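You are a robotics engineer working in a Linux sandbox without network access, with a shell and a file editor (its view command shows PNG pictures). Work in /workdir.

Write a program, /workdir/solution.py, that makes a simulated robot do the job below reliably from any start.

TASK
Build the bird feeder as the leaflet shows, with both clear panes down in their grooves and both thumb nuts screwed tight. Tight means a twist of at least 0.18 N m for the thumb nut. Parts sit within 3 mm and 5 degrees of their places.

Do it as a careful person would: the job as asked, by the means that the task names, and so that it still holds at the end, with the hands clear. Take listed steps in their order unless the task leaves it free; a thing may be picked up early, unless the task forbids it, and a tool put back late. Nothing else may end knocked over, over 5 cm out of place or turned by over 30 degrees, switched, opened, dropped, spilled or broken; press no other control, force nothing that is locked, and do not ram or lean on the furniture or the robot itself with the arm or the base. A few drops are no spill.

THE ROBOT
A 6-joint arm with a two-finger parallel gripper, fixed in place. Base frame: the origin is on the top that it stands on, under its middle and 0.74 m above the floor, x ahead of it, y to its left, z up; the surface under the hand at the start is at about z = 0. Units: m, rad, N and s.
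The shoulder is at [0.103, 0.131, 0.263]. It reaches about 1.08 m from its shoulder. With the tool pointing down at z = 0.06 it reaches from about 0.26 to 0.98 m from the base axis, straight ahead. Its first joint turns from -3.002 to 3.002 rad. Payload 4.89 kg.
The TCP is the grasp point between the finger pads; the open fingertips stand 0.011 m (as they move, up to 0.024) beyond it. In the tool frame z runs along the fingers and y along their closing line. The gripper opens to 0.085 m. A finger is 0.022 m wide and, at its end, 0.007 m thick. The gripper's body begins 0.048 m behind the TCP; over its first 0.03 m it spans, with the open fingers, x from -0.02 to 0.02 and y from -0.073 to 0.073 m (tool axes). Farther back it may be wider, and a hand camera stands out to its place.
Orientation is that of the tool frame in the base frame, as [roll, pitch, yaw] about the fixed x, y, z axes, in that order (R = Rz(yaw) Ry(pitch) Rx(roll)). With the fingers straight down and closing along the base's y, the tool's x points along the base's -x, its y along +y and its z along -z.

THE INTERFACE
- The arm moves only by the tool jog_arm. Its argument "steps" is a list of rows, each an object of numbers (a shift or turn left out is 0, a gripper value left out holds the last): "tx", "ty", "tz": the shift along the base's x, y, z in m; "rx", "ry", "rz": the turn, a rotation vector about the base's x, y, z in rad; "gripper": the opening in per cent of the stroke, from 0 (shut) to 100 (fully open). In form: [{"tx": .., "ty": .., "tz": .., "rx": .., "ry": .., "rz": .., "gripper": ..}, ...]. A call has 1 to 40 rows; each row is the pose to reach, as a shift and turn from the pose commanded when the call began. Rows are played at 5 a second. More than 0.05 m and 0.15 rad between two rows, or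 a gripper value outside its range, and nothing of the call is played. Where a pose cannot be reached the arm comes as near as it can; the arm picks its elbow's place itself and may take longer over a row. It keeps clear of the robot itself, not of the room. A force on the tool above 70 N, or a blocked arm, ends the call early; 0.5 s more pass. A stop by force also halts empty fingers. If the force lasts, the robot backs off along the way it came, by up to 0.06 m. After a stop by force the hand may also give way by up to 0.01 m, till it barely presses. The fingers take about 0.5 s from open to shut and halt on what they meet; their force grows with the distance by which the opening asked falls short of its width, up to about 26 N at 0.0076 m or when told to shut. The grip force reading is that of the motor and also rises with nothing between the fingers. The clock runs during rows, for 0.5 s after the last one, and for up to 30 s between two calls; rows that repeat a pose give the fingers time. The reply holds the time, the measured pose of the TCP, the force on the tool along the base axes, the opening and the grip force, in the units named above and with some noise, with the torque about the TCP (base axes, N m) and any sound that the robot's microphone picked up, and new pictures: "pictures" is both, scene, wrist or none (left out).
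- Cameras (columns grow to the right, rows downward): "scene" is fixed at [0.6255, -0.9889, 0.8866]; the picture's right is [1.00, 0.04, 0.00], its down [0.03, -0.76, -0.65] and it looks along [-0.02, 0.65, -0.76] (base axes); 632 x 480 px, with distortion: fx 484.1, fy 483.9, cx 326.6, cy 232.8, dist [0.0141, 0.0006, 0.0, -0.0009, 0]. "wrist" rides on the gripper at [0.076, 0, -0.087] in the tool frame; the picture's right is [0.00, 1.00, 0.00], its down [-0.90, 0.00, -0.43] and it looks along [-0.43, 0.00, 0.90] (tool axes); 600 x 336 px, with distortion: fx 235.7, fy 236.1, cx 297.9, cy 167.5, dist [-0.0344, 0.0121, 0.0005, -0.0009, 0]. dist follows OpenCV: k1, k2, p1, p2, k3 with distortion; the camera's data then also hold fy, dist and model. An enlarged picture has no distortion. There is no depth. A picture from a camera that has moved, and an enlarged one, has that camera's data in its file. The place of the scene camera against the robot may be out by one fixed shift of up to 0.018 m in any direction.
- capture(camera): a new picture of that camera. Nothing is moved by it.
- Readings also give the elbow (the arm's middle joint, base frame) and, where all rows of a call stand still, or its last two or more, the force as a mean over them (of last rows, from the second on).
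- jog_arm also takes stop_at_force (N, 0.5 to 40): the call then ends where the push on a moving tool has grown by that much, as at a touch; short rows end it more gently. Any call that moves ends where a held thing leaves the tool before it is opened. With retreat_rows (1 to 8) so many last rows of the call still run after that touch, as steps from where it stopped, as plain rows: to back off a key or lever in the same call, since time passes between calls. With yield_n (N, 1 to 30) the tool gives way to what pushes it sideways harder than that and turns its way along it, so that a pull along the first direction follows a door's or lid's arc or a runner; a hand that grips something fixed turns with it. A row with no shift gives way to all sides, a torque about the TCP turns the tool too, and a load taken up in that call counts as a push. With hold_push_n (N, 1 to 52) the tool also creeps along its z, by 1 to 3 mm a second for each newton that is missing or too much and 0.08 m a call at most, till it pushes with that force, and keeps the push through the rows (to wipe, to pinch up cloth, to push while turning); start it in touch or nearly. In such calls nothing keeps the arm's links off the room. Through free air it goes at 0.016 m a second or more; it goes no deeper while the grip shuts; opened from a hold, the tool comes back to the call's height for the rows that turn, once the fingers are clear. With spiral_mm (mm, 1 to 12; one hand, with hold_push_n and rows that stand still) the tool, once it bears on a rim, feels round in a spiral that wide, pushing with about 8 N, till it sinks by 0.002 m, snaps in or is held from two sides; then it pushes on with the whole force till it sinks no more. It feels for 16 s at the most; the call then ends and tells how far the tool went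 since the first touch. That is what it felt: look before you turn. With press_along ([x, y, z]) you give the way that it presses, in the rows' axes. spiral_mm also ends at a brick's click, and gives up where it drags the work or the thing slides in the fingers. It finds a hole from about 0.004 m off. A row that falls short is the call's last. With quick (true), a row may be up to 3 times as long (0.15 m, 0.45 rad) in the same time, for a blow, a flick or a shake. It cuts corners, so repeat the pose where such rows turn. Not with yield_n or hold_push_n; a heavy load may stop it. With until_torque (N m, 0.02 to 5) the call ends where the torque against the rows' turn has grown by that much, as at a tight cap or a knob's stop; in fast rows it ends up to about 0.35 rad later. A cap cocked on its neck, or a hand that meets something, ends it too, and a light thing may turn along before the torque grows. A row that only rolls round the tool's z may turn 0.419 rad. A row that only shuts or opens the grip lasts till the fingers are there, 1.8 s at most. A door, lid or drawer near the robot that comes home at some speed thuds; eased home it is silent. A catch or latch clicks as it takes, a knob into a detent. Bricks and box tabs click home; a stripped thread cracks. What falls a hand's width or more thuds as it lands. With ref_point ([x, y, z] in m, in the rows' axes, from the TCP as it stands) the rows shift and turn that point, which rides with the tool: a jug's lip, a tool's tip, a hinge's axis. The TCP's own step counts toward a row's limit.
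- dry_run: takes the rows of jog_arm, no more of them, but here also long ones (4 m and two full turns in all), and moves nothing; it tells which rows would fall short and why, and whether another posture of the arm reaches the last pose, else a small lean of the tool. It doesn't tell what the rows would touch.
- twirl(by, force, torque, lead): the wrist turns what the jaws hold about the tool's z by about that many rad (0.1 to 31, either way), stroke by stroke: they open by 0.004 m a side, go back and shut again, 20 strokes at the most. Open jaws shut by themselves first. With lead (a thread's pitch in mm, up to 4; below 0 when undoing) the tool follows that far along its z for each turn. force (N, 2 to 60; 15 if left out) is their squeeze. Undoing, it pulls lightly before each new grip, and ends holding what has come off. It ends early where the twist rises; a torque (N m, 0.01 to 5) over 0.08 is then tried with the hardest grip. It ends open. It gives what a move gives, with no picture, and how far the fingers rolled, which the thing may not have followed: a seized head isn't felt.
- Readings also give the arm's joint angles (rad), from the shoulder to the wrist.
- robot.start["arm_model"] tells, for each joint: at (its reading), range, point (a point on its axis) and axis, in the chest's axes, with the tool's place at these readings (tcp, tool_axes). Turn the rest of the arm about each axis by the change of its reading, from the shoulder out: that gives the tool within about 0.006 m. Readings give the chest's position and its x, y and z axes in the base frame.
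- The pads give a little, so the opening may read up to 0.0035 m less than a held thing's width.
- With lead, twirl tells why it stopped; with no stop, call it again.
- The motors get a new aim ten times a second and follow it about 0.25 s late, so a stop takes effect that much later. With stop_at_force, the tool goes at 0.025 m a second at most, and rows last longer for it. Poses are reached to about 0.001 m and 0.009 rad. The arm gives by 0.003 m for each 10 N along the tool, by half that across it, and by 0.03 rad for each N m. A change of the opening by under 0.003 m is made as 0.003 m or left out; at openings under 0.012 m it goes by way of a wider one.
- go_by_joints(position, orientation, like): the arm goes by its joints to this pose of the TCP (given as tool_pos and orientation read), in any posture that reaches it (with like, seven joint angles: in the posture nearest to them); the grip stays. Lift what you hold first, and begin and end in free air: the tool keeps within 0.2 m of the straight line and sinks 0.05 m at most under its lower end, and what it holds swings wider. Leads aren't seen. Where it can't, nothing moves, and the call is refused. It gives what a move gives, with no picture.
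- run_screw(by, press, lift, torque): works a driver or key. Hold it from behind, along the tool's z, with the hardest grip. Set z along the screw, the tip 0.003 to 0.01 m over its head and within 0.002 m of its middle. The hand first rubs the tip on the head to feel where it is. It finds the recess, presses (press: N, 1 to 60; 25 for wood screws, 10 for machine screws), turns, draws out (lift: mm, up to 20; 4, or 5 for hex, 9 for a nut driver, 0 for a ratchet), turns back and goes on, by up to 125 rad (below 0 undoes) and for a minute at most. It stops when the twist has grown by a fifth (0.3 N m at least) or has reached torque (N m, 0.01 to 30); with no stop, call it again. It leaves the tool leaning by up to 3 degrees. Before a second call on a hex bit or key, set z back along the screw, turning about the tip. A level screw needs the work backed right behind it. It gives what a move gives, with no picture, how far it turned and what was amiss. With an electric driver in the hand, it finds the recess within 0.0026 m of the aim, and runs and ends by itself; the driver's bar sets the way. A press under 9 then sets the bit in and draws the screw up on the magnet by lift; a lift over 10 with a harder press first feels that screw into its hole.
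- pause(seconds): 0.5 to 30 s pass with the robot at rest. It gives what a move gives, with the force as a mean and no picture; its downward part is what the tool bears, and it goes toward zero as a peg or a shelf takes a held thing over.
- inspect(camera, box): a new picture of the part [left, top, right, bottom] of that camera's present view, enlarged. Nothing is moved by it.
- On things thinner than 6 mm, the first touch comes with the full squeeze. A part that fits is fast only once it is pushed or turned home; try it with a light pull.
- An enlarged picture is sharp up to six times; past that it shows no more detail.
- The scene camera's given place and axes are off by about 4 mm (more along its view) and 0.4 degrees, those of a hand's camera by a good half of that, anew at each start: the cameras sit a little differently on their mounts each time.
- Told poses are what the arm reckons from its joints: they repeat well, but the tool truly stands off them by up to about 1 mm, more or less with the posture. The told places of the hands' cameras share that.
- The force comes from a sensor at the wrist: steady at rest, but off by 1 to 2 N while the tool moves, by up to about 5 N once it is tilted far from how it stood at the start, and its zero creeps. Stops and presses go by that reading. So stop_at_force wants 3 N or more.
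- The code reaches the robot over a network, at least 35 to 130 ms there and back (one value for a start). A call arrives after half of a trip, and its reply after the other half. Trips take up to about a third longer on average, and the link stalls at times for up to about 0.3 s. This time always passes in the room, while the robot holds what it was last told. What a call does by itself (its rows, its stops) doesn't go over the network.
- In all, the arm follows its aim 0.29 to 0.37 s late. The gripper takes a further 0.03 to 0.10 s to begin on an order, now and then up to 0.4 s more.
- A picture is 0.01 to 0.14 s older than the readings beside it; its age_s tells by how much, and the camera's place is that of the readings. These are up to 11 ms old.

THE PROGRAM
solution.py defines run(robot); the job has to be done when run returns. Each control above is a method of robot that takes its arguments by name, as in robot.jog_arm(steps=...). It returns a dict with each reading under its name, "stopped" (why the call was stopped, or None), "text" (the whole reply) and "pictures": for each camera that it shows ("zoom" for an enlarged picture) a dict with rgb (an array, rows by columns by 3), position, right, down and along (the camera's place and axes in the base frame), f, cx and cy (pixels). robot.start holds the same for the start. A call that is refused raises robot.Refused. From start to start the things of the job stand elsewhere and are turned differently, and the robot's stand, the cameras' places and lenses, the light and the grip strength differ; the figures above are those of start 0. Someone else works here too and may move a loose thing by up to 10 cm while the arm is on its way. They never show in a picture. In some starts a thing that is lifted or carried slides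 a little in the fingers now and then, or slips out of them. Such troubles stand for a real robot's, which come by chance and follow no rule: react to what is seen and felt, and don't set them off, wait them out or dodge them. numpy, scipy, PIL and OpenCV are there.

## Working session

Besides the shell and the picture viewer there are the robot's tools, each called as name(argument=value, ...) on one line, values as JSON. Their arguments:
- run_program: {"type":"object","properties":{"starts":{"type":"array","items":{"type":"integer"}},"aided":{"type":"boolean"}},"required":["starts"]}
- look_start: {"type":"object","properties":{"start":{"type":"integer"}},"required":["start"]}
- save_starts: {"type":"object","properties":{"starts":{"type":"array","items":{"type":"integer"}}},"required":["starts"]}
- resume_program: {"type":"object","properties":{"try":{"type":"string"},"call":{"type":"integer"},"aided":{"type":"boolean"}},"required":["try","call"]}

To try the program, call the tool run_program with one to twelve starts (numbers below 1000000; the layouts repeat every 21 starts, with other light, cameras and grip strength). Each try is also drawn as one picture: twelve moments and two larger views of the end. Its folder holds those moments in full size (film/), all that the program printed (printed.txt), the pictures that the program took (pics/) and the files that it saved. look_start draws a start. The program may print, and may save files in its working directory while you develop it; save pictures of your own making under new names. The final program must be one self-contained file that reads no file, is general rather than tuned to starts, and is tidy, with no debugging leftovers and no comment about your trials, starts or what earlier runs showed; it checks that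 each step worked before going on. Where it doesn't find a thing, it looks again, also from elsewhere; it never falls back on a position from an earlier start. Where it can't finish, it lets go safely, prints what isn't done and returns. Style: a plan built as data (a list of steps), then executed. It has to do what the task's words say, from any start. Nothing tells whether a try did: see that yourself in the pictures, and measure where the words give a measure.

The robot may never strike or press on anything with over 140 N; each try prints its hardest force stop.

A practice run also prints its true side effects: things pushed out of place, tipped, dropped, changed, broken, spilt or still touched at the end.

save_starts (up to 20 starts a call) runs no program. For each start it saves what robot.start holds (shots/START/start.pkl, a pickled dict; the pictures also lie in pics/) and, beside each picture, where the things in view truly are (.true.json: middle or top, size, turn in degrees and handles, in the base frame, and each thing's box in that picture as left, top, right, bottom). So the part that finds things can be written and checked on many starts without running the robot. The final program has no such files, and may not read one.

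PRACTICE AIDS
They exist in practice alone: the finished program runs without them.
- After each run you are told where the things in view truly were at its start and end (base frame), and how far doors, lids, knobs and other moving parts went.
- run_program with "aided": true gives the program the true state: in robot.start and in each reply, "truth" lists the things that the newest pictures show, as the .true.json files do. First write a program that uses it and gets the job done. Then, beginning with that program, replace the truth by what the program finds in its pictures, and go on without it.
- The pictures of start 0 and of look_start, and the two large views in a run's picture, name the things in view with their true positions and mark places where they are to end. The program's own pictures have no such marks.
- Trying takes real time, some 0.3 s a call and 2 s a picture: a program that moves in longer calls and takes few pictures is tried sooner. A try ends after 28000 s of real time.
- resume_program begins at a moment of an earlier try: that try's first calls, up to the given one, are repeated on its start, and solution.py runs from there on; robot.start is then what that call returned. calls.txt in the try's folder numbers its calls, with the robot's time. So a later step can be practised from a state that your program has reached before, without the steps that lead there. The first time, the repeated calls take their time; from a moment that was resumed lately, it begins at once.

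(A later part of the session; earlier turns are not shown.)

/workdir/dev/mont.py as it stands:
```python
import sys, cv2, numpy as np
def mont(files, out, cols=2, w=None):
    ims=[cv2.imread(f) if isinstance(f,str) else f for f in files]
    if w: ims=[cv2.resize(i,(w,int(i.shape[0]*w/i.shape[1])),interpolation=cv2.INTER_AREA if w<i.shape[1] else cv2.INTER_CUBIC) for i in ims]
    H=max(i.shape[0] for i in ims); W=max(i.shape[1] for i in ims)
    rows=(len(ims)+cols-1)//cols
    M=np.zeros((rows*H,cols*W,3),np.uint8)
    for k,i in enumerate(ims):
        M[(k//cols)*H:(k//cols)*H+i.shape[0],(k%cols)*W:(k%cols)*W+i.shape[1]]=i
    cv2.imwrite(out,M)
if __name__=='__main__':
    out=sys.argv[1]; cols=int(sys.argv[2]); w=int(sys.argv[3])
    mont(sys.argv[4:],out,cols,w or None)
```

```bash
cd /workdir; cat src/70_survey.py
```

```text
# ---------------------------------------------------------------- getting to know the table

KIT = ((ROOF, 1), (STAND, 1), (PEG_BLOCK, 1), (PERCH_RACK, 1), (DISH, 2), (ROLL, 2), (WEDGE, 1), (NUT, 2), (WASHER, 2))
# Where the hand looks from, in the feeder floor's frame: x, y, the way it faces, and whether the floor is enlarged.
LOOKOUTS = ((0, -0.09, 90, True), (-0.2, -0.2, 90, False), (0.22, -0.2, 90, False), (-0.07, 0, 0, True),
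            (0.2, 0.03, -90, False), (0, 0.06, -90, True), (-0.24, 0, -90, False))
MORE_LOOKOUTS = ((0.3, -0.15, 0), (0.3, 0.1, -30), (0, -0.22, -45), (-0.25, -0.15, -135), (-0.25, 0.12, 135))
HIGH, ALOFT = 0.3, 0.21
FIXED = np.zeros(6)
LYING_FLAT = leeway(10, 10, 0.1, 0.02, 0.02, 3)
AS_SEEN = leeway(3, 3, 0.5, 0.1, 0.1, 2)
IN_HOLDER = leeway(4, 1, 0.3, 1.5, 0.8, 1)


class Scout:
    """Gets the hand about, and keeps the bench true to what the cameras show."""

    def __init__(self, robot):
        self.arm, self.bench = Arm(robot), Bench()
        self.hold = 0.0         # the opening at which the fingers shut on what they hold

    @property
    def floor(self):
        return self.bench.all(FLOOR)[0]

    @property
    def held(self):
        return next(iter(self.bench.load(self.arm)), None)

    def mind_grip(self):
        """Notices when the part has left the fingers, and takes it off the bench until it is found again."""
        part, arm = self.held, self.arm
        if part and (abs(arm.gap - self.hold) > min(4.5 * MM, self.hold / 2) or "left the tool" in (arm.stopped or "")):
            self.bench.lose(part)
            arm.grip(max(arm.gap, self.hold) + 9 * MM)
            raise Trouble(f"the {part.kind.name} left the fingers")

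    def touch(self, *poses, **how):
        """Moves, and returns whether the hand got there unstopped."""
        arrived = self.arm.move(*poses, **how)
        self.mind_grip()
        return arrived

    def go(self, *poses, **how):
        if not self.touch(*poses, **how):
            raise Trouble(f"the arm stopped: {self.arm.stopped}")

    def route(self, goal, opening=0.0, lowest=ALOFT):
        part, gap = self.held, max(self.arm.gap, opening)
        found = routes(self.bench, self.arm.aim, goal, gap, *((part, part.local) if part else (None, None, lowest)))
        return next(filter(self.arm.reaches, found), None)

    def travel(self, goal, opening=None, path=None):
        path = path or self.route(goal, opening or 0.0)
        if not path:
            raise Trouble("no clear way for the arm")
        self.go(*path[1:], opening=opening, step=17 * MM if self.held else 45 * MM)

    def stand(self, poses, lowest=ALOFT):
        """Brings the open hand to the first of the poses that it can get to."""
        for T in map(within_reach, poses):
            path = self.bench.hand_room(T, STROKE) > 20 * MM and self.route(T, STROKE, lowest)
            if path:
                self.travel(T, STROKE, path)
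                return True
        return False

    def look_from(self, position, facing):
        """A wrist view from about that place, or None if the hand can't get there."""
        if self.stand((hand(position, facing + turn * DEG) for turn in (0, 20, -20, 45, -45)), HIGH):
            return self.arm.look()
        return None

    def look_at(self, place, radius, lean=0.0, sides=(0, 120, -120)):
        """Wide and enlarged views of what is round a place, from several sides."""
        views, camera = [], self.arm.mounts["wrist"].told
        for side in sides:
            facings = math.atan2(*(place - PIVOT)[1::-1]) + (side + np.array([0, 25, -25, 45, -45])) * DEG
            poses = [shifted(H, place - apply(H @ camera, (0, 0, distance)))
                     for distance in (0.33, 0.42) for H in (hand((0, 0, 0), facing, lean) for facing in facings)]
            if self.stand(sorted(poses, key=lambda T: not Posture(T))):
                views += self.arm.look_twice(place + np.array([heading(k * math.pi / 4) for k in range(8)]) * radius)
        return views

    # The first look round

    def find_floor(self):
        """The feeder floor's rough pose, its x pointing away from the robot."""
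        here = Posture(self.arm.T).swing
        for swing in (None, 0.7, -0.5, 0, 1.4, -1.2):
            if swing is not None:
                self.look_from(PIVOT * [1, 1, 0] + heading(here + swing) * 0.5 + UP * HIGH, here + swing + 0.3)
            for camera in ("scene", "wrist"):
                view = self.arm.look(camera)
                fits = search(FLOOR.shape, 2, [view], PEDESTAL.shape.solids, view.on_level(view.size / 2, 0)[0], 0.6)
                if fits and fits[0].match > 0.45 and fits[0].colour > 0.8:
                    T = fits[0].T
                    return T if T[:3, 0] @ (T[:3, 3] - PIVOT) > 0 else T @ flat(yaw=math.pi)
        raise Trouble("the feeder floor is nowhere to be seen")

    def settle_wrist_camera(self, F, views, close):
        """Fits the wrist camera's seat so that the feeder floor shows in one place from all sides. Returns that."""
        mount, yaws = self.arm.mounts["wrist"], yaw_of(F) + np.arange(-2, 3) * DEG
        mount.twist = np.zeros(6)
        shown = [match_near(FLOOR.shape, yaws, [view], NO_SOLIDS, F[:3, 3], 16 * MM).T - F for view in close]
        effects = np.vstack([np.hstack([np.eye(2), -view.told[:2, :3]]) for view in close])
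        shifts = np.linalg.lstsq(effects, np.concatenate([T[:2, 3] for T in shown]), rcond=0.05)[0]
        F, mount.twist[:3] = shifted(F, (*shifts[:2], 0)), shifts[2:]
        for reach in (6 * MM, 4 * MM, 2 * MM):
            F = levelled(fit(FLOOR.shape, F, views + close, LYING_FLAT, reach, mount=mount,
                             play=leeway(3, 3, 3, 0.3, 0.3, 0.3)).T)
        return F

    def look_round(self, F):
        """Looks over the table from all sides of the feeder floor. Returns the views, or None if they disagree."""
        views, close = [], []
        for x, y, facing, enlarge in LOOKOUTS:
            view = self.look_from(apply(F, (x, y, HIGH)), yaw_of(F) + facing * DEG)
            if view and enlarge:
                if not close:
                    fits = search(FLOOR.shape, 2, [view], NO_SOLIDS, F[:3, 3], 0.15)
                    F = FLOOR.nearest(fits[0].T, F) if fits else F
                close.append(self.arm.look_closer(apply(F, FLOOR.shape.skin), view))
            views += [view] if view else []
        F = self.settle_wrist_camera(F, views, close) if close else F
        if len(close) < 2 or min(fit(FLOOR.shape, F, [view], AS_SEEN / 10, 1 * MM).match for view in close) < 0.6:
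            return None
        self.bench.add(FLOOR, F)
        return views

    def find_leaflet(self, views, overviews):
        """The leaflet stands along a long side of the feeder floor. The overviews tell its columns apart."""
        F, shape, others, fits = self.floor.T, LEAFLET.shape, self.bench.solids(), []
        for side, x in product((0, math.pi), (0, 0.16, -0.16)):
            near = match_near(shape, yaw_of(F) + side + np.arange(-30, 31, 5) * DEG, views, others,
                              apply(F @ flat(yaw=side), (x, 0.19, 0)), 0.11)
            for T in (near.T @ flat(column * 82 * MM) for column in (0, 1, -1)):
                far = fit(shape, T, overviews, AS_SEEN, 6 * MM, others)
                score = 0.2 * near.match + (far.match if far.count > 200 else near.match)
                fits += [Fit(T, score, far.count)] * self.bench.vacant(shape, T)
        best = max(fits, key=lambda found: found.match, default=None)
        if best and best.match > 0.42:
            self.bench.add(LEAFLET, best.T)

    def take_stock(self, views):
        """Adds what the views show of the kit, and returns whether that is all of it."""
        for kind, count in KIT:
            if len(self.bench.all(kind)) < count:
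                shape, others = filled(kind), self.bench.solids()
                for found in search(shape, kind.turns, views, others, self.floor.place, 0.68, 3 + 3 * count):
                    if sure(found) and len(self.bench.all(kind)) < count and self.bench.vacant(shape, found.T):
                        self.bench.add(kind, found.T)
        return all(len(self.bench.all(kind)) == count for kind, count in KIT)

    def look_farther(self):
        F = self.floor.T
        views = [self.look_from(apply(F, (x, y, HIGH)), yaw_of(F) + facing * DEG) for x, y, facing in MORE_LOOKOUTS]
        return [view for view in views if view]

    def settle_scene_camera(self, views):
        """Fits the scene camera's seat on all that the wrist camera has found."""
        mount, F, whole = self.arm.mounts["scene"], self.floor.T, Shape()
        for thing in self.bench.things[1:]:
            whole.add(thing.kind.shape, thing.T)
        seen = match_near(FLOOR.shape, [yaw_of(F)], views, self.bench.solids([self.floor]), F[:3, 3], 45 * MM)
        mount.twist[:3] += (F - seen.T)[:3, 3] @ mount.told[:3, :3]
        for reach in (12 * MM, 5 * MM):
            fit(whole, np.eye(4), views, FIXED, reach, PEDESTAL.shape.solids, mount=mount,
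                play=leeway(10, 10, 10, 0.5, 0.5, 0.5))

    def survey(self):
        self.go(within_reach(at_height(self.arm.aim, max(HIGH, self.arm.aim[2, 3]))))
        views = next(filter(None, (self.look_round(self.find_floor()) for _ in range(3))), None)
        if not views:
            raise Trouble("the views of the feeder floor don't agree")
        overviews = [self.arm.overview, self.arm.look("scene"), self.arm.look_closer(self.floor.skin)]
        self.settle_scene_camera(overviews)
        self.find_leaflet(views, overviews[:2])
        if not self.take_stock(views) or not self.bench.all(LEAFLET):
            views += self.look_farther()
            if not self.bench.all(LEAFLET):
                self.find_leaflet(views, [self.arm.look("scene")])
            self.take_stock(views)
        self.bench.chart_table()
        self.settle_scene_camera(overviews)

    # Keeping track

    def refit(self, thing, views):
        """Fits the feeder floor or a holder anew, and returns its pose as it shows from here."""
        shape, others = thing.kind.shape, self.bench.solids([thing])
        found = fit(shape, thing.T, views, AS_SEEN, 4 * MM, others)
        if found.count > 60 and found.match < 0.6:
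            things, whole = self.bench.group(thing)
            near = match_near(whole, yaw_of(thing.T) + np.arange(-10, 11, 2) * DEG, views[:1],
                              self.bench.solids(things), thing.T[:3, 3], 28 * MM)
            before = thing.T
            thing.put(near.T)
            again = fit(shape, near.T, views, AS_SEEN, 3 * MM, self.bench.solids([thing]))
            found = again if again.match > found.match + 0.15 and again.count > 60 else found
            thing.put(before)
        thing.put(levelled(found.T))
        return found.T

    def overlook(self, points, thing, T):
        """A list of the scene camera's enlarged view of the points, trued on a thing that shows at T."""
        view = self.arm.look_closer(points)
        view.mount = copy.copy(view.mount)
        things, shape = self.bench.group(thing)
        found = fit(shape, T, [view], FIXED, 3 * MM, self.bench.solids(things), mount=view.mount,
                    play=leeway(0, 0, 0, 0.1, 0.1, 0.02))
        return [view] if found.match > 0.4 else []

    def strayed(self, views):
        """A thing that could be in the way and that the views no longer show in its place, or None."""
        for thing in self.bench.things[1:]:
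            if not thing.carrier and thing.kind is not LEAFLET and thing.skin[:, 2].max() > 20 * MM:
                things, shape = self.bench.group(thing)
                others, paint = self.bench.solids(things), apply(thing.T, shape.paint[shape.colour])
                clear = [view for view in views if view.sees(paint, others).mean() > 0.7]
                if clear and likeness(shape, thing.T, clear, others, slack=3 * MM).sum() < 0.5:
                    return thing
        return None

    def sight(self, part):
        """Refits a part and its holder from here. Returns what turned out to be gone from its place, or None."""
        views, holder, T = self.arm.look_twice(part.skin), part.carrier, part.T
        shape, others = part.kind.shape, self.bench.solids([part])
        if holder:
            things, whole = self.bench.group(holder)
            found = max((match_near(whole, [yaw_of(holder.T)], views[:1], self.bench.solids(things), holder.T[:3, 3],
                                    radius) for radius in (0, 12 * MM)), key=lambda found: found.score)
            if not sure(found):
                return holder
            holder.put(found.T)
            foot = flat(*part.place[:2], part.skin[:, 2].min(), yaw_of(holder.T))
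            found = fit(shape, part.T, views, IN_HOLDER, 4 * MM, self.bench.solids([part]), foot)
        else:
            offsets = square(12 * MM, 2 * MM).reshape(-1, 3)
            shift = offsets[likeness(shape, T, views, others, offsets).sum(0).argmax()]
            found = fit(shape, shifted(T, shift), views, AS_SEEN, 4 * MM, others, pose(part.place + shift))
            found.colour = likeness(shape, found.T, views, others)[1, 0]
        if not (found.match > 0.35 if holder else sure(found)):
            return part
        part.put(found.T, holder)
        return self.strayed([views[0], self.arm.look("scene")])

    def find_holder(self, thing):
        """Searches for a holder, or the feeder floor, that is no longer where it was."""
        things, shape = self.bench.group(thing)
        place, views = thing.T[:3, 3], []
        for side, radius in ((0, 0.14), (100, 0.14), (-100, 0.3), (180, 0.7)):
            views += self.look_at(place + UP * 0.06, 0.2, sides=(side,))
            for found in search(shape, thing.kind.turns, views[::2], self.bench.solids(things), place, radius):
                if sure(found) and self.bench.vacant(shape, found.T, things):
                    thing.put(thing.kind.nearest(found.T, thing.T))
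                    return
        raise Trouble(f"the {thing.kind.name} is nowhere to be seen")

    def nests(self, kind):
        """For each place that would guide such a part, the poses in which it might stick there."""
        places = [(holder.T @ T, 20 * MM) for holder, T in self.bench.vacancies(kind)]
        places += [(self.floor.T @ step.seat, step.travel + step.thread * MM) for step in PLAN if step.kind is kind
                   and not any(step.holds(other, self.floor) for other in self.bench.all(kind))]
        yaws = np.arange(0, 360, 4) * DEG if kind is GABLE else [0.0]
        return [np.array([shifted(T @ flat(yaw=yaw), UP * rise) for yaw in yaws for rise in np.arange(0, travel, 2 * MM)])
                for T, travel in places]

    def make_out(self, kind, views, centre, radius):
        """The best fit of a part that lies anyhow around the centre."""
        tumble, others, shape = Tumble(kind, views, self.bench.things), self.bench.solids(), kind.shape

        def best_of(poses):
            fits = [fit(shape, T, views, ANYHOW, 4 * MM, others, pose(apply(T, shape.middle))) for T in poses]
            for found in fits:
                found.colour = likeness(shape, found.T, views, others)[1, 0]
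            return max(fits, key=lambda found: found.score * (found.count > 40))

        nested = [poses[tumble.scores(poses, 2 * MM).argmax()] for poses in self.nests(kind)]
        middle = best_of(nested + tumble.candidates(centre, radius)).T @ pose(shape.middle)
        return best_of(middle @ pose(turn=rot(turn)) @ pose(-shape.middle) for turn in math.pi * np.eye(4)[:, 1:])

    def find_part(self, part):
        """Searches for a part that has fallen or has been moved, first near where it was, then all over."""
        self.bench.lose(part)
        kind, centre, views = part.kind, part.place * [1, 1, 0] + UP * 0.02, []
        for radius, lean, sides in ((0.14, 0, (0, 120, -120)), (0.3, 30, (180, 60, -60)), (0.7, 0, ())):
            views += self.look_at(centre, min(radius, 0.2), lean * DEG, sides) if sides else self.look_farther()
            found = self.make_out(kind, views + [self.arm.look("scene")], centre, radius)
            place = apply(found.T, kind.shape.middle)
            if found.match > 0.3 and (math.dist(place, centre) > 0.09 or not sure(found)):
                close = self.look_at(place, kind.shape.radius + 0.03, lean * DEG, (30, 150, -90))
                found = self.make_out(kind, close, place, 0.04) if close else found
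            if sure(found):
                self.bench.regain(part, found.T)
                return
        raise Trouble(f"the {kind.name} is nowhere to be seen")

    def find_again(self, thing):
        (self.find_part if thing.kind.pinches else self.find_holder)(thing)
```

```bash
cd /workdir; cat src/80_build.py
```

```text
# ---------------------------------------------------------------- building

IN_HAND = leeway(1.2, 0.5, 2, 0.5, 2, 0.5)
SEATED = leeway(2, 2, 2, 2, 2, 2)


def best_fit(fits, doubt=0.3):
    """The best of the fits. The first one is the likeliest, and those turned away from it are doubted."""
    return max(fits, key=lambda found: found.match + 0.06 * (found is fits[0])
               - doubt * min(apart(found.T, fits[0].T)[1] / (25 * DEG), 1))


class Builder(Scout):
    """Takes the parts and puts them in their places."""

    def __init__(self, robot):
        super().__init__(robot)
        self.done = {}          # step: the part that it has put in
        self.tight = set()      # the nuts that have been screwed tight

    # Taking a part

    def clear_of(self, part, T, grip, way, margin):
        """The tool at T drawn back along the way until the fingertips are above the part and what stands with it."""
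        near = self.bench.group(part.carrier)[0] if part.carrier and part.carrier.kind.holds else [part]
        rise = max(thing.skin[:, 2].max() for thing in near) + margin - apply(T, fingertips(grip.width))[:, 2].min()
        return shifted(T, way * min(rise / way[2], 0.1))

    def over(self, part, transfer):
        return self.clear_of(part, transfer.take(part), transfer.grip, transfer.pick.way, 15 * MM)

    def lift(self, part, transfer):
        """The way from the grip to where the part can go straight up."""
        take = transfer.take(part)
        if transfer.pick.way is UP:
            return [take]
        return [shifted(T, UP * 3 * MM) for T in (take, self.over(part, transfer))]

    def choose(self, part, step):
        """The easiest transfer of a part to its place or else to where it is better to take, and the way to it."""
        for berth in chain([Berth(self.floor, step.settings, step.travel)], stages(self.bench, part)):
            for transfer in islice(transfers(self.bench, part, berth), 6):
                path, lift = self.route(self.over(part, transfer), transfer.pick.opening), self.lift(part, transfer)
                carry = path and next(routes(self.bench, lift[-1], transfer.hover, transfer.grip.width, part,
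                                             inverse(transfer.grip.tool)), None)
                if carry and self.arm.reaches([*thinned(path, 14), *lift, *thinned(carry, 23),
                                               shifted(transfer.hover, -UP * (berth.travel + HOVER))]):
                    return transfer, path
        return None

    def approach(self, part, path, opening):
        """Brings the hand over a part and returns whether all is still where it was."""
        before = part.T
        self.travel(path[-1], opening, path)
        gone = self.sight(part)
        if gone:
            self.find_again(gone)
        return not gone and apart(before, part.T)[0] < 5 * MM

    def pick(self, part, transfer):
        arm, grip, lift = self.arm, transfer.grip, self.lift(part, transfer)
        take, over = transfer.take(part), self.over(part, transfer)
        self.go(over)
        arm.move(take, step=4 * MM, stop_at_force=6)
        trouble = apart(arm.T, take)[0] > 2.5 * MM and f"the fingers met something on their way to the {part.kind.name}"
        if not trouble:
            arm.grip(0.0)
            if not -min(4.5 * MM, grip.width / 2) < arm.gap - grip.width < 2.5 * MM:
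                trouble = f"the fingers shut to {arm.gap / MM:.0f} mm instead of on the {part.kind.name}"
                arm.grip(transfer.pick.opening)
        if trouble:
            self.go(over, step=10 * MM)
            self.bench.lose(part)
            raise Trouble(trouble)
        local = inverse(arm.T) @ part.T @ transfer.turn
        aside = apply(local, np.multiply(grip.pinch.point, MM))[1]
        part.put(arm.T @ shifted(local, (0, -aside, 0)), arm)
        self.hold = arm.gap
        if len(lift) > 1:
            self.go(*lift, step=8 * MM)

    def drag(self, part):
        """Slides a part with the fingertips to where it may be easier to take. Returns whether there was a way."""
        arm = self.arm
        for H, shift in islice(drags(self.bench, part), 8):
            path = self.route(shifted(H, -H[:3, 2] * 0.07))
            if path and arm.reaches([*thinned(path, 30), H, shifted(H, shift)]):
                if self.approach(part, path, 0.0):
                    self.go(shifted(H, UP * 8 * MM), step=10 * MM)
                    if not self.touch(shifted(H, -UP * 22 * MM), step=1.5 * MM, stop_at_force=4):
                        self.go(shifted(arm.aim, -UP * 3.5 * MM))
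                        self.touch(shifted(arm.aim, shift), step=4 * MM, stop_at_force=15)
                    part.put(shifted(part.T, (arm.T - H)[:3, 3] * [1, 1, 0]))
                    self.go(shifted(arm.aim, UP * 0.05), step=12 * MM)
                return True
        return False

    def stand_up(self, part):
        """Tips a gable that lies flat up onto its foot. Returns whether there was a way."""
        arm, before = self.arm, part.T
        for (over, *arc, away), upright in islice(tilts(self.bench, part), 6):
            path = self.route(over, STROKE)
            if path and arm.reaches([*thinned(path, 18), *arc, away]):
                if self.approach(part, path, STROKE):
                    take, *arc, away, upright = (part.T @ inverse(before) @ T for T in (*arc, away, upright))
                    self.bench.lose(part)
                    arm.move(take, step=4 * MM, stop_at_force=6)
                    arm.grip(0.0)
                    if abs(arm.gap - SKEW) < 8 * MM and arm.move(*arc, stop_at_force=15):
                        self.bench.regain(part, upright)
                    arm.grip(STROKE)
                    self.go(shifted(arm.aim, (away - arc[-1])[:3, 3] if part in self.bench.things else UP * 0.05),
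                            step=8 * MM)
                return True
        return False

    # Setting it down

    def measure(self, transfer, touched=False):
        """Fits the berth and the held part in the same views, and returns the tool pose that seats the part."""
        part, arm, berth, shape = self.held, self.arm, transfer.berth, self.held.kind.shape
        target = apply(berth.T @ transfer.seat, shape.skin)
        target[:, 2] = target[:, 2].min() + berth.travel
        points = np.vstack([target, part.skin])
        views = arm.look_twice(points)
        seen = self.refit(berth.carrier, views) if berth.carrier else np.eye(4)
        views += self.overlook(points, berth.carrier, seen) if berth.carrier else []
        pinch = pose(apply(part.T, np.multiply(transfer.grip.pinch.point, MM)), arm.T[:3, :3])
        others, local, fits = self.bench.solids([part]), inverse(pinch) @ part.T, []
        for pitches, enough in (((0,), 0.85 + touched), ((4, -4, 9, -9), 0.75), ((15, -15, 22, -22, 30, -30), 0.7),
                                ((38, -38, 46, -46, 54, -54, 62, -62, 70, -70), 0)):
            for pitch, slide in product(pitches, (0, 5 * MM, 10 * MM, -5 * MM)):
                T = shifted(pinch @ pose(turn=rot((0, pitch * DEG, 0))) @ local, -UP * slide)
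                fits.append(fit(shape, T, views, IN_HAND, 3.5 * MM, others, pinch))
            best = best_fit(fits, 0.22 if touched else 0.32)
            if best.match > enough:
                break
        part.put(best.T, arm)
        goal = part.kind.nearest(seen @ transfer.seat, part.T) @ inverse(part.local)
        if best.match < 0.3 or self.bench.hand_room(goal, arm.gap, (part,)) < -1 * MM:
            raise Trouble(f"the {part.kind.name} sits askew in the fingers")
        return goal

    def lower(self, goal, travel, push):
        """Lowers the part toward its seat until it bears, slowest where it enters. Returns how far it is short."""
        arm, entry = self.arm, goal[2, 3] + travel
        path, bottom = [arm.aim], goal[2, 3] - (1.5 * MM if travel else 5 * MM)
        for height, step in ((entry + 4 * MM, 4), (entry - 5 * MM, 1.3), (goal[2, 3] + 5 * MM, 5), (bottom, 1.1)):
            if bottom <= height < path[-1][2, 3]:
                path += straight(path[-1], at_height(goal, height), step * MM)
        if not self.touch(*path, stop_at_force=push) and arm.T[2, 3] > goal[2, 3] + 2 * MM:
            # The hand gives way after a stop, so it feels its way down once more.
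            self.touch(at_height(goal, max(arm.T[2, 3] - 6 * MM, bottom)), step=0.6 * MM, stop_at_force=push)
        return arm.T[2, 3] - goal[2, 3]

    def dips_in(self, goal, travel):
        """Dips a long part into its guides and tells whether it is free; one end that catches would tip it over."""
        arm, entry = self.arm, goal[2, 3] + travel
        force, torque = arm.force, arm.torque
        free = self.touch(*straight(arm.aim, at_height(goal, entry + 3 * MM), 3 * MM),
                          *straight(at_height(goal, entry + 3 * MM), at_height(goal, entry - 4.5 * MM), 1 * MM),
                          stop_at_force=5)
        return free and arm.force[2] - force[2] < 2.5 and abs((arm.torque - torque) @ arm.T[:3, 1]) < 0.1

    def feel(self, entering):
        """Works a part loose that bears: round in a spiral at the entry, and with a wriggle farther down."""
        arm, about = self.arm, pose(self.held.place)
        if entering:
            arm.press(12, [arm.aim] * 2, spiral_mm=3)
        else:
            arm.press(10, [about @ flat(yaw=k * DEG) @ inverse(about) @ arm.aim
                           for k in (0, 0.7, 1.4, 2, 1.4, 0.7, 0, -0.7, -1.4, -2, -1.4, -0.7, 0, 0)])
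        self.mind_grip()

    def insert(self, transfer):
        """Lowers the held part into its berth, going by sight and then by feel."""
        arm, part, travel, aside = self.arm, self.held, transfer.berth.travel, np.zeros(3)
        long = travel and np.ptp(apply(transfer.seat, part.kind.shape.skin)[:, :2], axis=0).max() > 0.12
        for attempt in range(6):
            goal = shifted(self.measure(transfer), aside)
            self.touch(shifted(goal, UP * (travel + 10 * MM)), step=5 * MM, stop_at_force=8)
            for push in (6, 10, 14):
                wary = long and attempt < 3 and push == 6
                if (not wary or self.dips_in(goal, travel)) and self.lower(goal, travel, push) < (2 if travel else 8) * MM:
                    return
                before, goal = part.skin, self.measure(transfer, touched=True)
                short, rise = arm.T[2, 3] - goal[2, 3], (part.skin - before)[:, 2]
                if long and np.ptp(rise) > 4 * MM:
                    aside = 0.5 * aside + unit((part.place - before[rise.argmax()]) * [1, 1, 0]) * MM
                    break
                if short < 2 * MM:
                    return
                if short > travel + (-8 if wary else 5) * MM:
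                    break
                self.feel(short > travel - 4 * MM)
                if arm.T[2, 3] - goal[2, 3] < 2 * MM:
                    return
                goal = at_height(arm.aim, goal[2, 3])
            self.go(at_height(arm.aim, max(goal[2, 3] + travel, arm.aim[2, 3]) + HOVER), step=10 * MM)
        raise Trouble(f"the {part.kind.name} doesn't go into its place")

    def let_go(self, part, transfer):
        arm, holder = self.arm, transfer.berth.carrier
        part.put(part.T, holder if holder and holder.kind.holds else None)
        arm.grip(transfer.put.opening)
        self.go(self.clear_of(part, arm.aim, transfer.grip, UP, 20 * MM), step=12 * MM)

    def free_hand(self):
        """Sets down what the hand holds, at a free place if it can get to one."""
        part, arm = self.held, self.arm
        grip = Grip(inverse(part.local), Pinch(apply(inverse(part.local), UP * 0.01) / MM, self.hold / MM, 2))
        for berth in stages(self.bench, part):
            seats = np.concatenate([seat @ turns_of(part.kind, seat) for seat in berth.seats])
            put = stance(self.bench, part.kind, grip, berth.T @ seats, (part,))
            transfer = put and Transfer(grip, np.eye(4), put, berth, seats[put.index], put)
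            path = put and self.route(transfer.hover)
            if path:
                self.travel(transfer.hover, path=path)
                self.lower(shifted(transfer.hover, -UP * (berth.travel + HOVER)), berth.travel, 6)
                break
        else:
            self.touch(at_height(arm.aim, 0.0), step=5 * MM, stop_at_force=6)
        self.bench.lose(part)
        arm.grip(arm.gap + 12 * MM)

    # Nuts

    def twirl(self, part):
        """Runs the nut between the fingers down until it is tight."""
        arm = self.arm
        part.put(part.T)
        for _ in range(5):
            arm.note(arm.call("twirl", by=25.0, force=30, torque=TWIST, lead=PITCH))
            if arm.stopped:
                if "torque" in arm.stopped:
                    self.tight.add(part)
                break

    def tighten(self, part):
        """Takes a nut that stands on its rod from straight above, and screws it down."""
        arm, grip = self.arm, min(grips(NUT), key=lambda grip: grip.cost + grip.tool[2, 2])
        frames = pose(part.place - NUT.shape.middle) @ NUT.likes
        best = stance(self.bench, NUT, grip, frames, (part,))
        if not best:
            raise Trouble("the hand can't stand over the thumb nut")
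        take = frames[best.index] @ grip.tool
        self.travel(shifted(take, UP * 30 * MM), best.opening)
        arm.move(take, step=4 * MM, stop_at_force=6)
        self.twirl(part)
        self.go(shifted(arm.aim, UP * 35 * MM), step=12 * MM)

    # Checking

    def judge(self, part, step, views, seen):
        """Fits a part at and above its place on the floor that shows at `seen`. Returns its match and its rival's."""
        shape, others = part.kind.shape, self.bench.solids([part])
        seat = part.kind.nearest(seen @ step.seat, part.T)
        fits = [fit(shape, T, views, SEATED, 3.5 * MM, others, pose(apply(T, shape.middle)))
                for T in (shifted(seat, UP * rise * MM) for rise in (0, 6, 12))]
        best = best_fit(fits)
        part.put(self.floor.T @ inverse(seen) @ best.T, part.carrier)
        return best.match, max([found.match for found in fits if apart(found.T, best.T)[0] > 3 * MM], default=0)

    def shows_from_all_sides(self, part, step):
        views = self.look_at(part.place, part.kind.shape.radius + 0.04, 20 * DEG, (60, 180, -60))
        return self.judge(part, step, views, self.refit(self.floor, views))[0] > 0.45

    def check(self, part, step):
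        """Fits a part that has been let go of at its place, and looks from other sides where that leaves a doubt."""
        views = self.arm.look_twice(part.skin)
        seen = self.refit(self.floor, views)
        match, rival = self.judge(part, step, views + self.overlook(part.skin, self.floor, seen), seen)
        plain = match > max(0.7, rival + 0.1) and step.holds(part, self.floor, step.thread * MM)
        if not plain and not self.shows_from_all_sides(part, step):
            self.bench.lose(part)

    def audit(self):
        """Looks the feeder over, and takes back the steps whose parts no longer show in their places."""
        views = self.look_at(self.floor.place, 0.16, sides=(70, -110))
        self.refit(self.floor, views)
        fits = {step: fit(part.kind.shape, part.T, views, SEATED / 2, 3 * MM, self.bench.solids([part]), pose(part.place))
                for step, part in self.done.items()}
        for step, part in list(self.done.items()):
            if fits[step].count > 60 and fits[step].match < 0.45:
                if not (self.shows_from_all_sides(part, step) and step.holds(part, self.floor)):
                    self.bench.lose(self.done.pop(step))

    # The steps

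    def bring(self, part, step, transfer, path):
        """Takes a part and puts it in its place, or down where it is better to take."""
        if self.approach(part, path, transfer.pick.opening):
            self.pick(part, transfer)
            self.travel(transfer.hover)
            self.insert(transfer)
            arrived = transfer.berth.carrier is self.floor
            if arrived and step.thread and tilt_of(self.arm.T) > 177 * DEG:
                self.twirl(part)
            self.let_go(part, transfer)
            if arrived:
                self.check(part, step)

    def advance(self, step, part):
        """Does the next thing that a part needs on its way to its place."""
        if self.held:
            self.free_hand()
        elif part not in self.bench.things:
            self.find_part(part)
            if self.done and self.bench.room(part.skin, 0.0, self.bench.but([self.floor]), 0.1) < 0.06:
                self.audit()
        elif step.thread and step.holds(part, self.floor, step.thread * MM):
            self.tighten(part)
            self.check(part, step)
        elif choice := self.choose(part, step):
            self.bring(part, step, *choice)
        elif part.carrier or not (part.kind is GABLE and self.stand_up(part) or self.drag(part)):
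            self.bench.lose(part)
            raise Trouble(f"no grip reaches the {part.kind.name}")

    def fetch(self, step):
        """The part for a step: one that has gone astray, else the nearest."""
        kind = step.kind
        if not any(part.carrier is not self.floor for part in self.bench.all(kind) + self.bench.lost if part.kind is kind):
            self.take_stock(self.look_at(self.floor.place, 0.3) + self.look_farther())
        loose = [part for part in self.bench.lost + self.bench.things if part.kind is kind and part.carrier is not self.floor]
        return min(loose, key=lambda part: (part not in self.bench.lost, math.dist(part.place, self.floor.place)),
                   default=Thing(kind, self.floor.T))

    def do(self, step):
        part, troubles = self.fetch(step), 0
        for _ in range(20):
            try:
                self.advance(step, part)
            except Trouble as trouble:
                print(f"Trouble with the {part.kind.name}: {trouble}")
                troubles += 1
            if (part in self.bench.things and not part.carrier and step.holds(part, self.floor)
                    and (part in self.tight or not step.thread)):
                part.put(part.kind.nearest(self.floor.T @ step.seat, part.T), self.floor)
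                self.done[step] = part
                return
            if troubles > 7:
                break
        raise Trouble(f"the {part.kind.name} can't be put in its place")

    def build(self, plan):
        self.survey()
        for _ in range(2 * len(plan)):
            if len(self.done) == len(plan):
                self.audit()
            step = next((step for step in plan if step not in self.done), None)
            if not step:
                return
            self.do(step)

    def withdraw(self):
        """Leaves the hand empty and well above everything."""
        if self.held:
            self.free_hand()
        self.go(within_reach(at_height(self.arm.aim, max(HIGH, self.arm.aim[2, 3]))), step=20 * MM)


def run(robot):
    builder = Builder(robot)
    for job in (lambda: builder.build(PLAN), builder.withdraw):
        try:
            job()
        except Trouble as trouble:
            print("Stopped:", trouble)
    left = [step.kind.name for step in PLAN if step not in builder.done]
    print("Not done: " + ", ".join(left) if left else "The bird feeder is built.")
```

```bash
cd /workdir; cat dev/lib.py | head -120; cat dev/t20.py; cat dev/mk.py; ls dev exp runs | head -150
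```

```text
import sys, pickle, glob, json, time, os
sys.path.insert(0,'/workdir/dev')
from mont import mont

for _f in sorted(glob.glob('/workdir/src/*.py')):
    exec(compile(open(_f).read(),_f,'exec'))
np.set_printoptions(precision=2,suppress=True,linewidth=170)
def overlay(view, items, k=2, others=(), label=None, gamma=0.7):
    im=cv2.resize(view.rgb[:,:,::-1],None,fx=k,fy=k,interpolation=cv2.INTER_CUBIC)
    im=(255*(im/255.)**gamma).astype(np.uint8)
    for shape,T in items:
        P,_=outline(shape.edges,T,view.eye); s=view.sees(P,np.concatenate([shape.solids_at(T),np.reshape(others,(-1,FACES,4))]))
        for u,v in view.project(P[s])[0]:
            cv2.circle(im,(int(((u+.5)*k-.5)*8),int(((v+.5)*k-.5)*8)),8 if k>1.2 else 4,(255,255,0),-1,cv2.LINE_AA,3)
    if label: cv2.putText(im,label,(5,18),0,0.55,(0,255,255),1)
    return im
def shapefit(build, par, T, views, freedom, mount=None, reaches=(3,3,2,2,1.5,1,1,.8,.6,.6), others=(), sig=2.0, fixed=()):
    par=dict(par); names=[n for n in par if n not in fixed]
    for reach in reaches:
        reach*=MM; S=build(**par); Ss=[build(**{**par,n:par[n]+1e-5}) for n in names]; rows=[]
        for v in views:
            P,D=outline(S.edges,T,v.eye); s=v.sees(P,np.concatenate([S.solids_at(T),np.reshape(others,(-1,FACES,4))]))
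            if not s.any(): continue
            o,w,m,sc=v.edge_offsets(P[s],D[s],reach)
            mv=[sg*p@F[:3,:3] for sg,F in ((1,T),(-1,v.camera)) for p in (m,np.cross(P[s]-F[:3,3],m))]
            sh=[np.sum((outline(x.edges,T,v.eye)[0][s]-P[s])*m,1)/1e-5 if len(x.edges)==len(P) else 0*o for x in Ss]
            rows.append(np.column_stack([o,w,0.08*MM+0.4/sc,*mv,*sh]))
        R=np.vstack(rows); sp=np.maximum(np.concatenate([freedom,[3*MM]*3+[.3*DEG]*3 if mount else np.zeros(6),[sig]*len(names)]),1e-9)
        o,w,nz,J=R[:,0],R[:,1],R[:,2],R[:,3:]*sp; c=np.zeros(len(sp))
        for _ in range(5):
            t=w/(1+((o-J@c)/(nz+reach/4))**2)**2/(3*nz)**2
            c=np.linalg.solve(J.T*t@J+np.eye(len(sp)),J.T@(t*o))
        res=o-J@c; c*=sp; T=twisted(T,c[:6])
        if mount: mount.twist=mount.twist+c[6:12]
        for n,d in zip(names,c[12:]): par[n]+=d
    inl=(abs(res)<2.5*nz)&(w>.08)
    print({k:round(float(v),2) for k,v in par.items()},'pos',T[:3,3]*1000,'yaw %.2f'%(yaw_of(T)/DEG),'tilt %.2f match %.3f rms %.3f'%(tilt_of(T)/DEG,inl.mean(),res[inl].std()*1000))
    return par,T
def mounts_of(log):
    w=[l for l in log if l['cam']=='wrist'][0]; c=[l for l in log if l['cam']=='scene'][0]
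    return {'wrist':Mount(inverse(w['T'])@told_place(w['pic'])),'scene':Mount(told_place(c['pic']))}
def view_of(l, mounts):
    sc=hand_shape(round(l['gap']*1000)).solids_at(l['T'])
    return View(l['pic'],mounts['wrist'],l['T'],sc[:5]) if l['cam']=='wrist' else View(l['pic'],mounts['scene'],np.eye(4),np.concatenate([sc,Posture(l['T']).solids()]))
def views_of(log, tags, mounts, zoom=None):
    return [view_of(l,mounts) for l in log if l['tag'].startswith(tags) and (zoom is None or l['zoom']==zoom)]
def true_floor(D):
    t=D['truth'][0] if isinstance(D['truth'],list) else D['truth']['things'][0]
    return flat(*t['centre'][:2],0,t['yaw']*DEG)
def load_world(s):
    W=pickle.load(open(f'/workdir/dev/world{s}.pkl','rb')); B=Bench()
    K={k.name:k for k in (FLOOR,LEAFLET,ROOF,STAND,PEG_BLOCK,PERCH_RACK,DISH,ROLL,WEDGE,NUT,WASHER)}
    for n,T in W['things']:
        if n in K: B.add(K[n],T)
    return B
KINDS = {k.name: k for k in list(globals().values()) if isinstance(k, Kind)}
class Run:
    """a run's log.pkl: R.view(i), R.bench(i), R.show(i, names)"""
    def __init__(self, name):
        self.D=pickle.load(open(f'/workdir/runs/{name}/log.pkl','rb')); self.log=self.D['log']; self.old=name<'018'
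        self.mounts={k:Mount(t) for k,(t,w) in self.D['mounts'].items()}
        for k,(t,w) in self.D['mounts'].items(): self.mounts[k].twist=w
    def view(self,i):
        l=self.log[i]
        if 'rgb' not in l['pic']: l['pic']['rgb']=cv2.imdecode(l['pic']['png'],1)
        return view_of(l,self.mounts)
    def bench(self,i=None,world=None):
        w=world or (self.log[i]['world'] if i is not None else self.D['world']); B=Bench()
        arm=Thing(None,self.log[-1 if i is None else i]['T'])
        B.things=[Thing(KINDS[n],T@PERCH.rests[0] if n=='perch' and self.old else T) for n,T,c in w]; B.pedestal=B.things[0]; B.arm=arm
        for t,(n,T,c) in zip(B.things,w): t.carrier=arm if c==-2 else None if c==-1 else B.things[c]
        B.chart_table()
        return B
    def show(self,i,names=None,k=1,at=None):
        B=self.bench(i if at is None else at)
        B.arm.local=self.log[i]['T']
        return overlay(self.view(i),[(t.kind.shape,t.T) for t in B.things[1:] if names is None or t.kind.name in names],k,B.solids(),'%d %s #%d'%(i,self.log[i]['tag'],self.log[i]['call']))
def sheet(ims,cols=2,out='/workdir/dev/o.png',w=None):
    w=w or ims[0].shape[1]; ims=[cv2.resize(i,(w,int(i.shape[0]*w/i.shape[1])),interpolation=cv2.INTER_AREA) for i in ims]
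    h=max(i.shape[0] for i in ims); S=np.zeros((h*((len(ims)+cols-1)//cols),w*cols,3),np.uint8)
    for n,i in enumerate(ims): S[n//cols*h:n//cols*h+i.shape[0],n%cols*w:n%cols*w+w]=i
    cv2.imwrite(out,S)
def find(R,tag,name=None,zoom=None,cam=None):
    out=[]
    for i,l in enumerate(R.log):
        held=[n for n,T,c in l['world'] if c==-2]
        if l['tag']==tag and (name is None or name in held) and zoom in (None,l['zoom']) and cam in (None,l['cam']): out.append(i)
    return out
def at_call(R,call): return [i for i,l in enumerate(R.log) if l['call']==call][0]
exec(open('/workdir/dev/top.py').read())
exec(open('/workdir/dev/lib.py').read())
def line_search(views,B,F,ys,side):
    """best straight edge at z=0: side 'y' lines along x"""
    best=[]; sol=B.solids()
    for yaw in np.arange(-16,17,1)*DEG:
        G=F@flat(yaw=yaw+(math.pi/2 if side=='x' else 0)); t=np.linspace(-.6,.6,60) if side=='y' else np.linspace(-.3,.3,40)
        P=apply(G,np.stack([*np.meshgrid(t,ys),np.zeros((len(ys),len(t)))],-1)); tot=np.zeros(len(ys)); n=np.zeros(len(ys))
        for v in views:
            s=v.project(P)[1]; e=v.edginess(2)[(v.directions(P,G[:3,0]),*v.cells(P))].astype(float)
            tot+=(e*s).sum(1); n+=s.sum(1)
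        sc=tot/np.maximum(n,60); best.append((sc.max(),yaw/DEG,ys[sc.argmax()]))
    return max(best)
for name in sys.argv[1:]:
    R=Run(name); i0=[i for i,l in enumerate(R.log) if l['tag'] in('look_round','survey') and not l['zoom']]; B=R.bench(i0[-1]+2); F=B.all(FLOOR)[0].T; V=[R.view(i) for i in i0]
    L=inverse(F)@B.all(LEAFLET)[0].T
    if L[1,3]<0: F=F@flat(yaw=math.pi); L=inverse(F)@B.all(LEAFLET)[0].T
    o=[line_search(V,B,F,np.arange(a,b,.003),s) for a,b,s in ((-.5,-.2,'y'),(.3,.6,'y'),(-.95,-.5,'x'),(.5,.95,'x'))]
    G=F@flat(yaw=o[0][1]*DEG); lb=apply(inverse(G),B.all(LEAFLET)[0].skin)[:,1].max()
    print(name,' | '.join('%.2f %3.0f %6.3f'%x for x in o),'leaflet yaw %.0f back %.3f'%(yaw_of(L)/DEG,lb),'pivot',apply(inverse(G),PIVOT)[:2],flush=True)
"""mk.py [upto=N] [resume=RUN:s5|c123] [drops=step:share,...] [exp=file] [final=1] -> builds solution.py"""
import sys, glob, pickle, base64, re
o=dict(a.split('=') for a in sys.argv[1:]); res=''
src=''.join(open(f).read() for f in sorted(glob.glob('/workdir/src/*.py')))
if 'final' in o: open('/workdir/solution.py','w').write(src); sys.exit()
if 'resume' in o:
    d,i=o['resume'].split(':'); st=pickle.load(open('/workdir/runs/'+d+'/log.pkl','rb'))['states'][i]
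    res=base64.b64encode(pickle.dumps(st)).decode(); print('resume at call',st['call'])
names='survey look_round take_stock settle_scene_camera do advance choose sight find_part find_holder make_out pick measure insert let_go free_hand twirl tighten check audit drag stand_up shows_from_all_sides'.split()
tr=[n for n in names if re.search(r'def %s\(self'%n,src)]
open('/workdir/solution.py','w').write(src+f"\nUPTO={o.get('upto',99)}\nRESUME={res!r}\nTRACED={tr}\nDROPS={{{o.get('drops','')}}}\n"+open('/workdir/exp/dev_tail.py').read()+(open(o['exp']).read() if 'exp' in o else ''))
dev:
bad1.pkl
bad2.pkl
c1.py
c2.py
cases.py
d1.py
f1.py
f2.py
f3.py
f4.py
f5.py
lib.py
m1.py
m2.py
m3.py
mk.py
mont.py
moved.py
o.png
o2.py
ortho.py
p1.py
show.py
st.sh
stat.py
sub.py
sum.py
sv.py
t1.py
t10.py
t11.py
t12.py
t13.py
t14.py
t15.py
t16.py
t17.py
t18.py
t19.py
t2.py
t20.py
t3.py
t4.py
t5.py
t6.py
t7.py
t8.py
t9.py
top.py
tr.sh
twist0_-0.5.pkl
twist0_0.pkl
v.py
world0.pkl
world1.pkl
world10.pkl
world12.pkl
world2.pkl
world3.pkl
world4.pkl
world5.pkl
world6.pkl
world8.pkl
worlds.pkl
worlds.py

exp:
arm0.py
dev_tail.py
e1.py
e2.py
e3.py
e4.py
e5.py
x_drag.py
x_drag2.py
x_flat.py

runs:
002_start1
003_start0
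004_start0
005_start0
006_start0
007_start0
008_start0
009_start0
009_start12
010_start0
010_start1
010_start10
010_start12
010_start2
010_start3
010_start4
010_start5
010_start6
010_start8
011_start0
012_start0
013_start0
014_start1
014_start10
014_start11
014_start12
014_start2
014_start3
014_start4
014_start5
014_start6
014_start7
014_start8
014_start9
015_start4
016_start4
017_start5
018_start12
018_start3
019_start1
019_start13
019_start14
019_start15
019_start16
019_start17
019_start18
019_start19
019_start2
019_start4
019_start5
019_start7
020_start13
021_start21
021_start23
021_start24
021_start25
021_start27
021_start29
021_start30
021_start31
021_start33
021_start34
021_start38
021_start39
022_start30
023_start22
023_start26
023_start33
023_start35
024_start22
```

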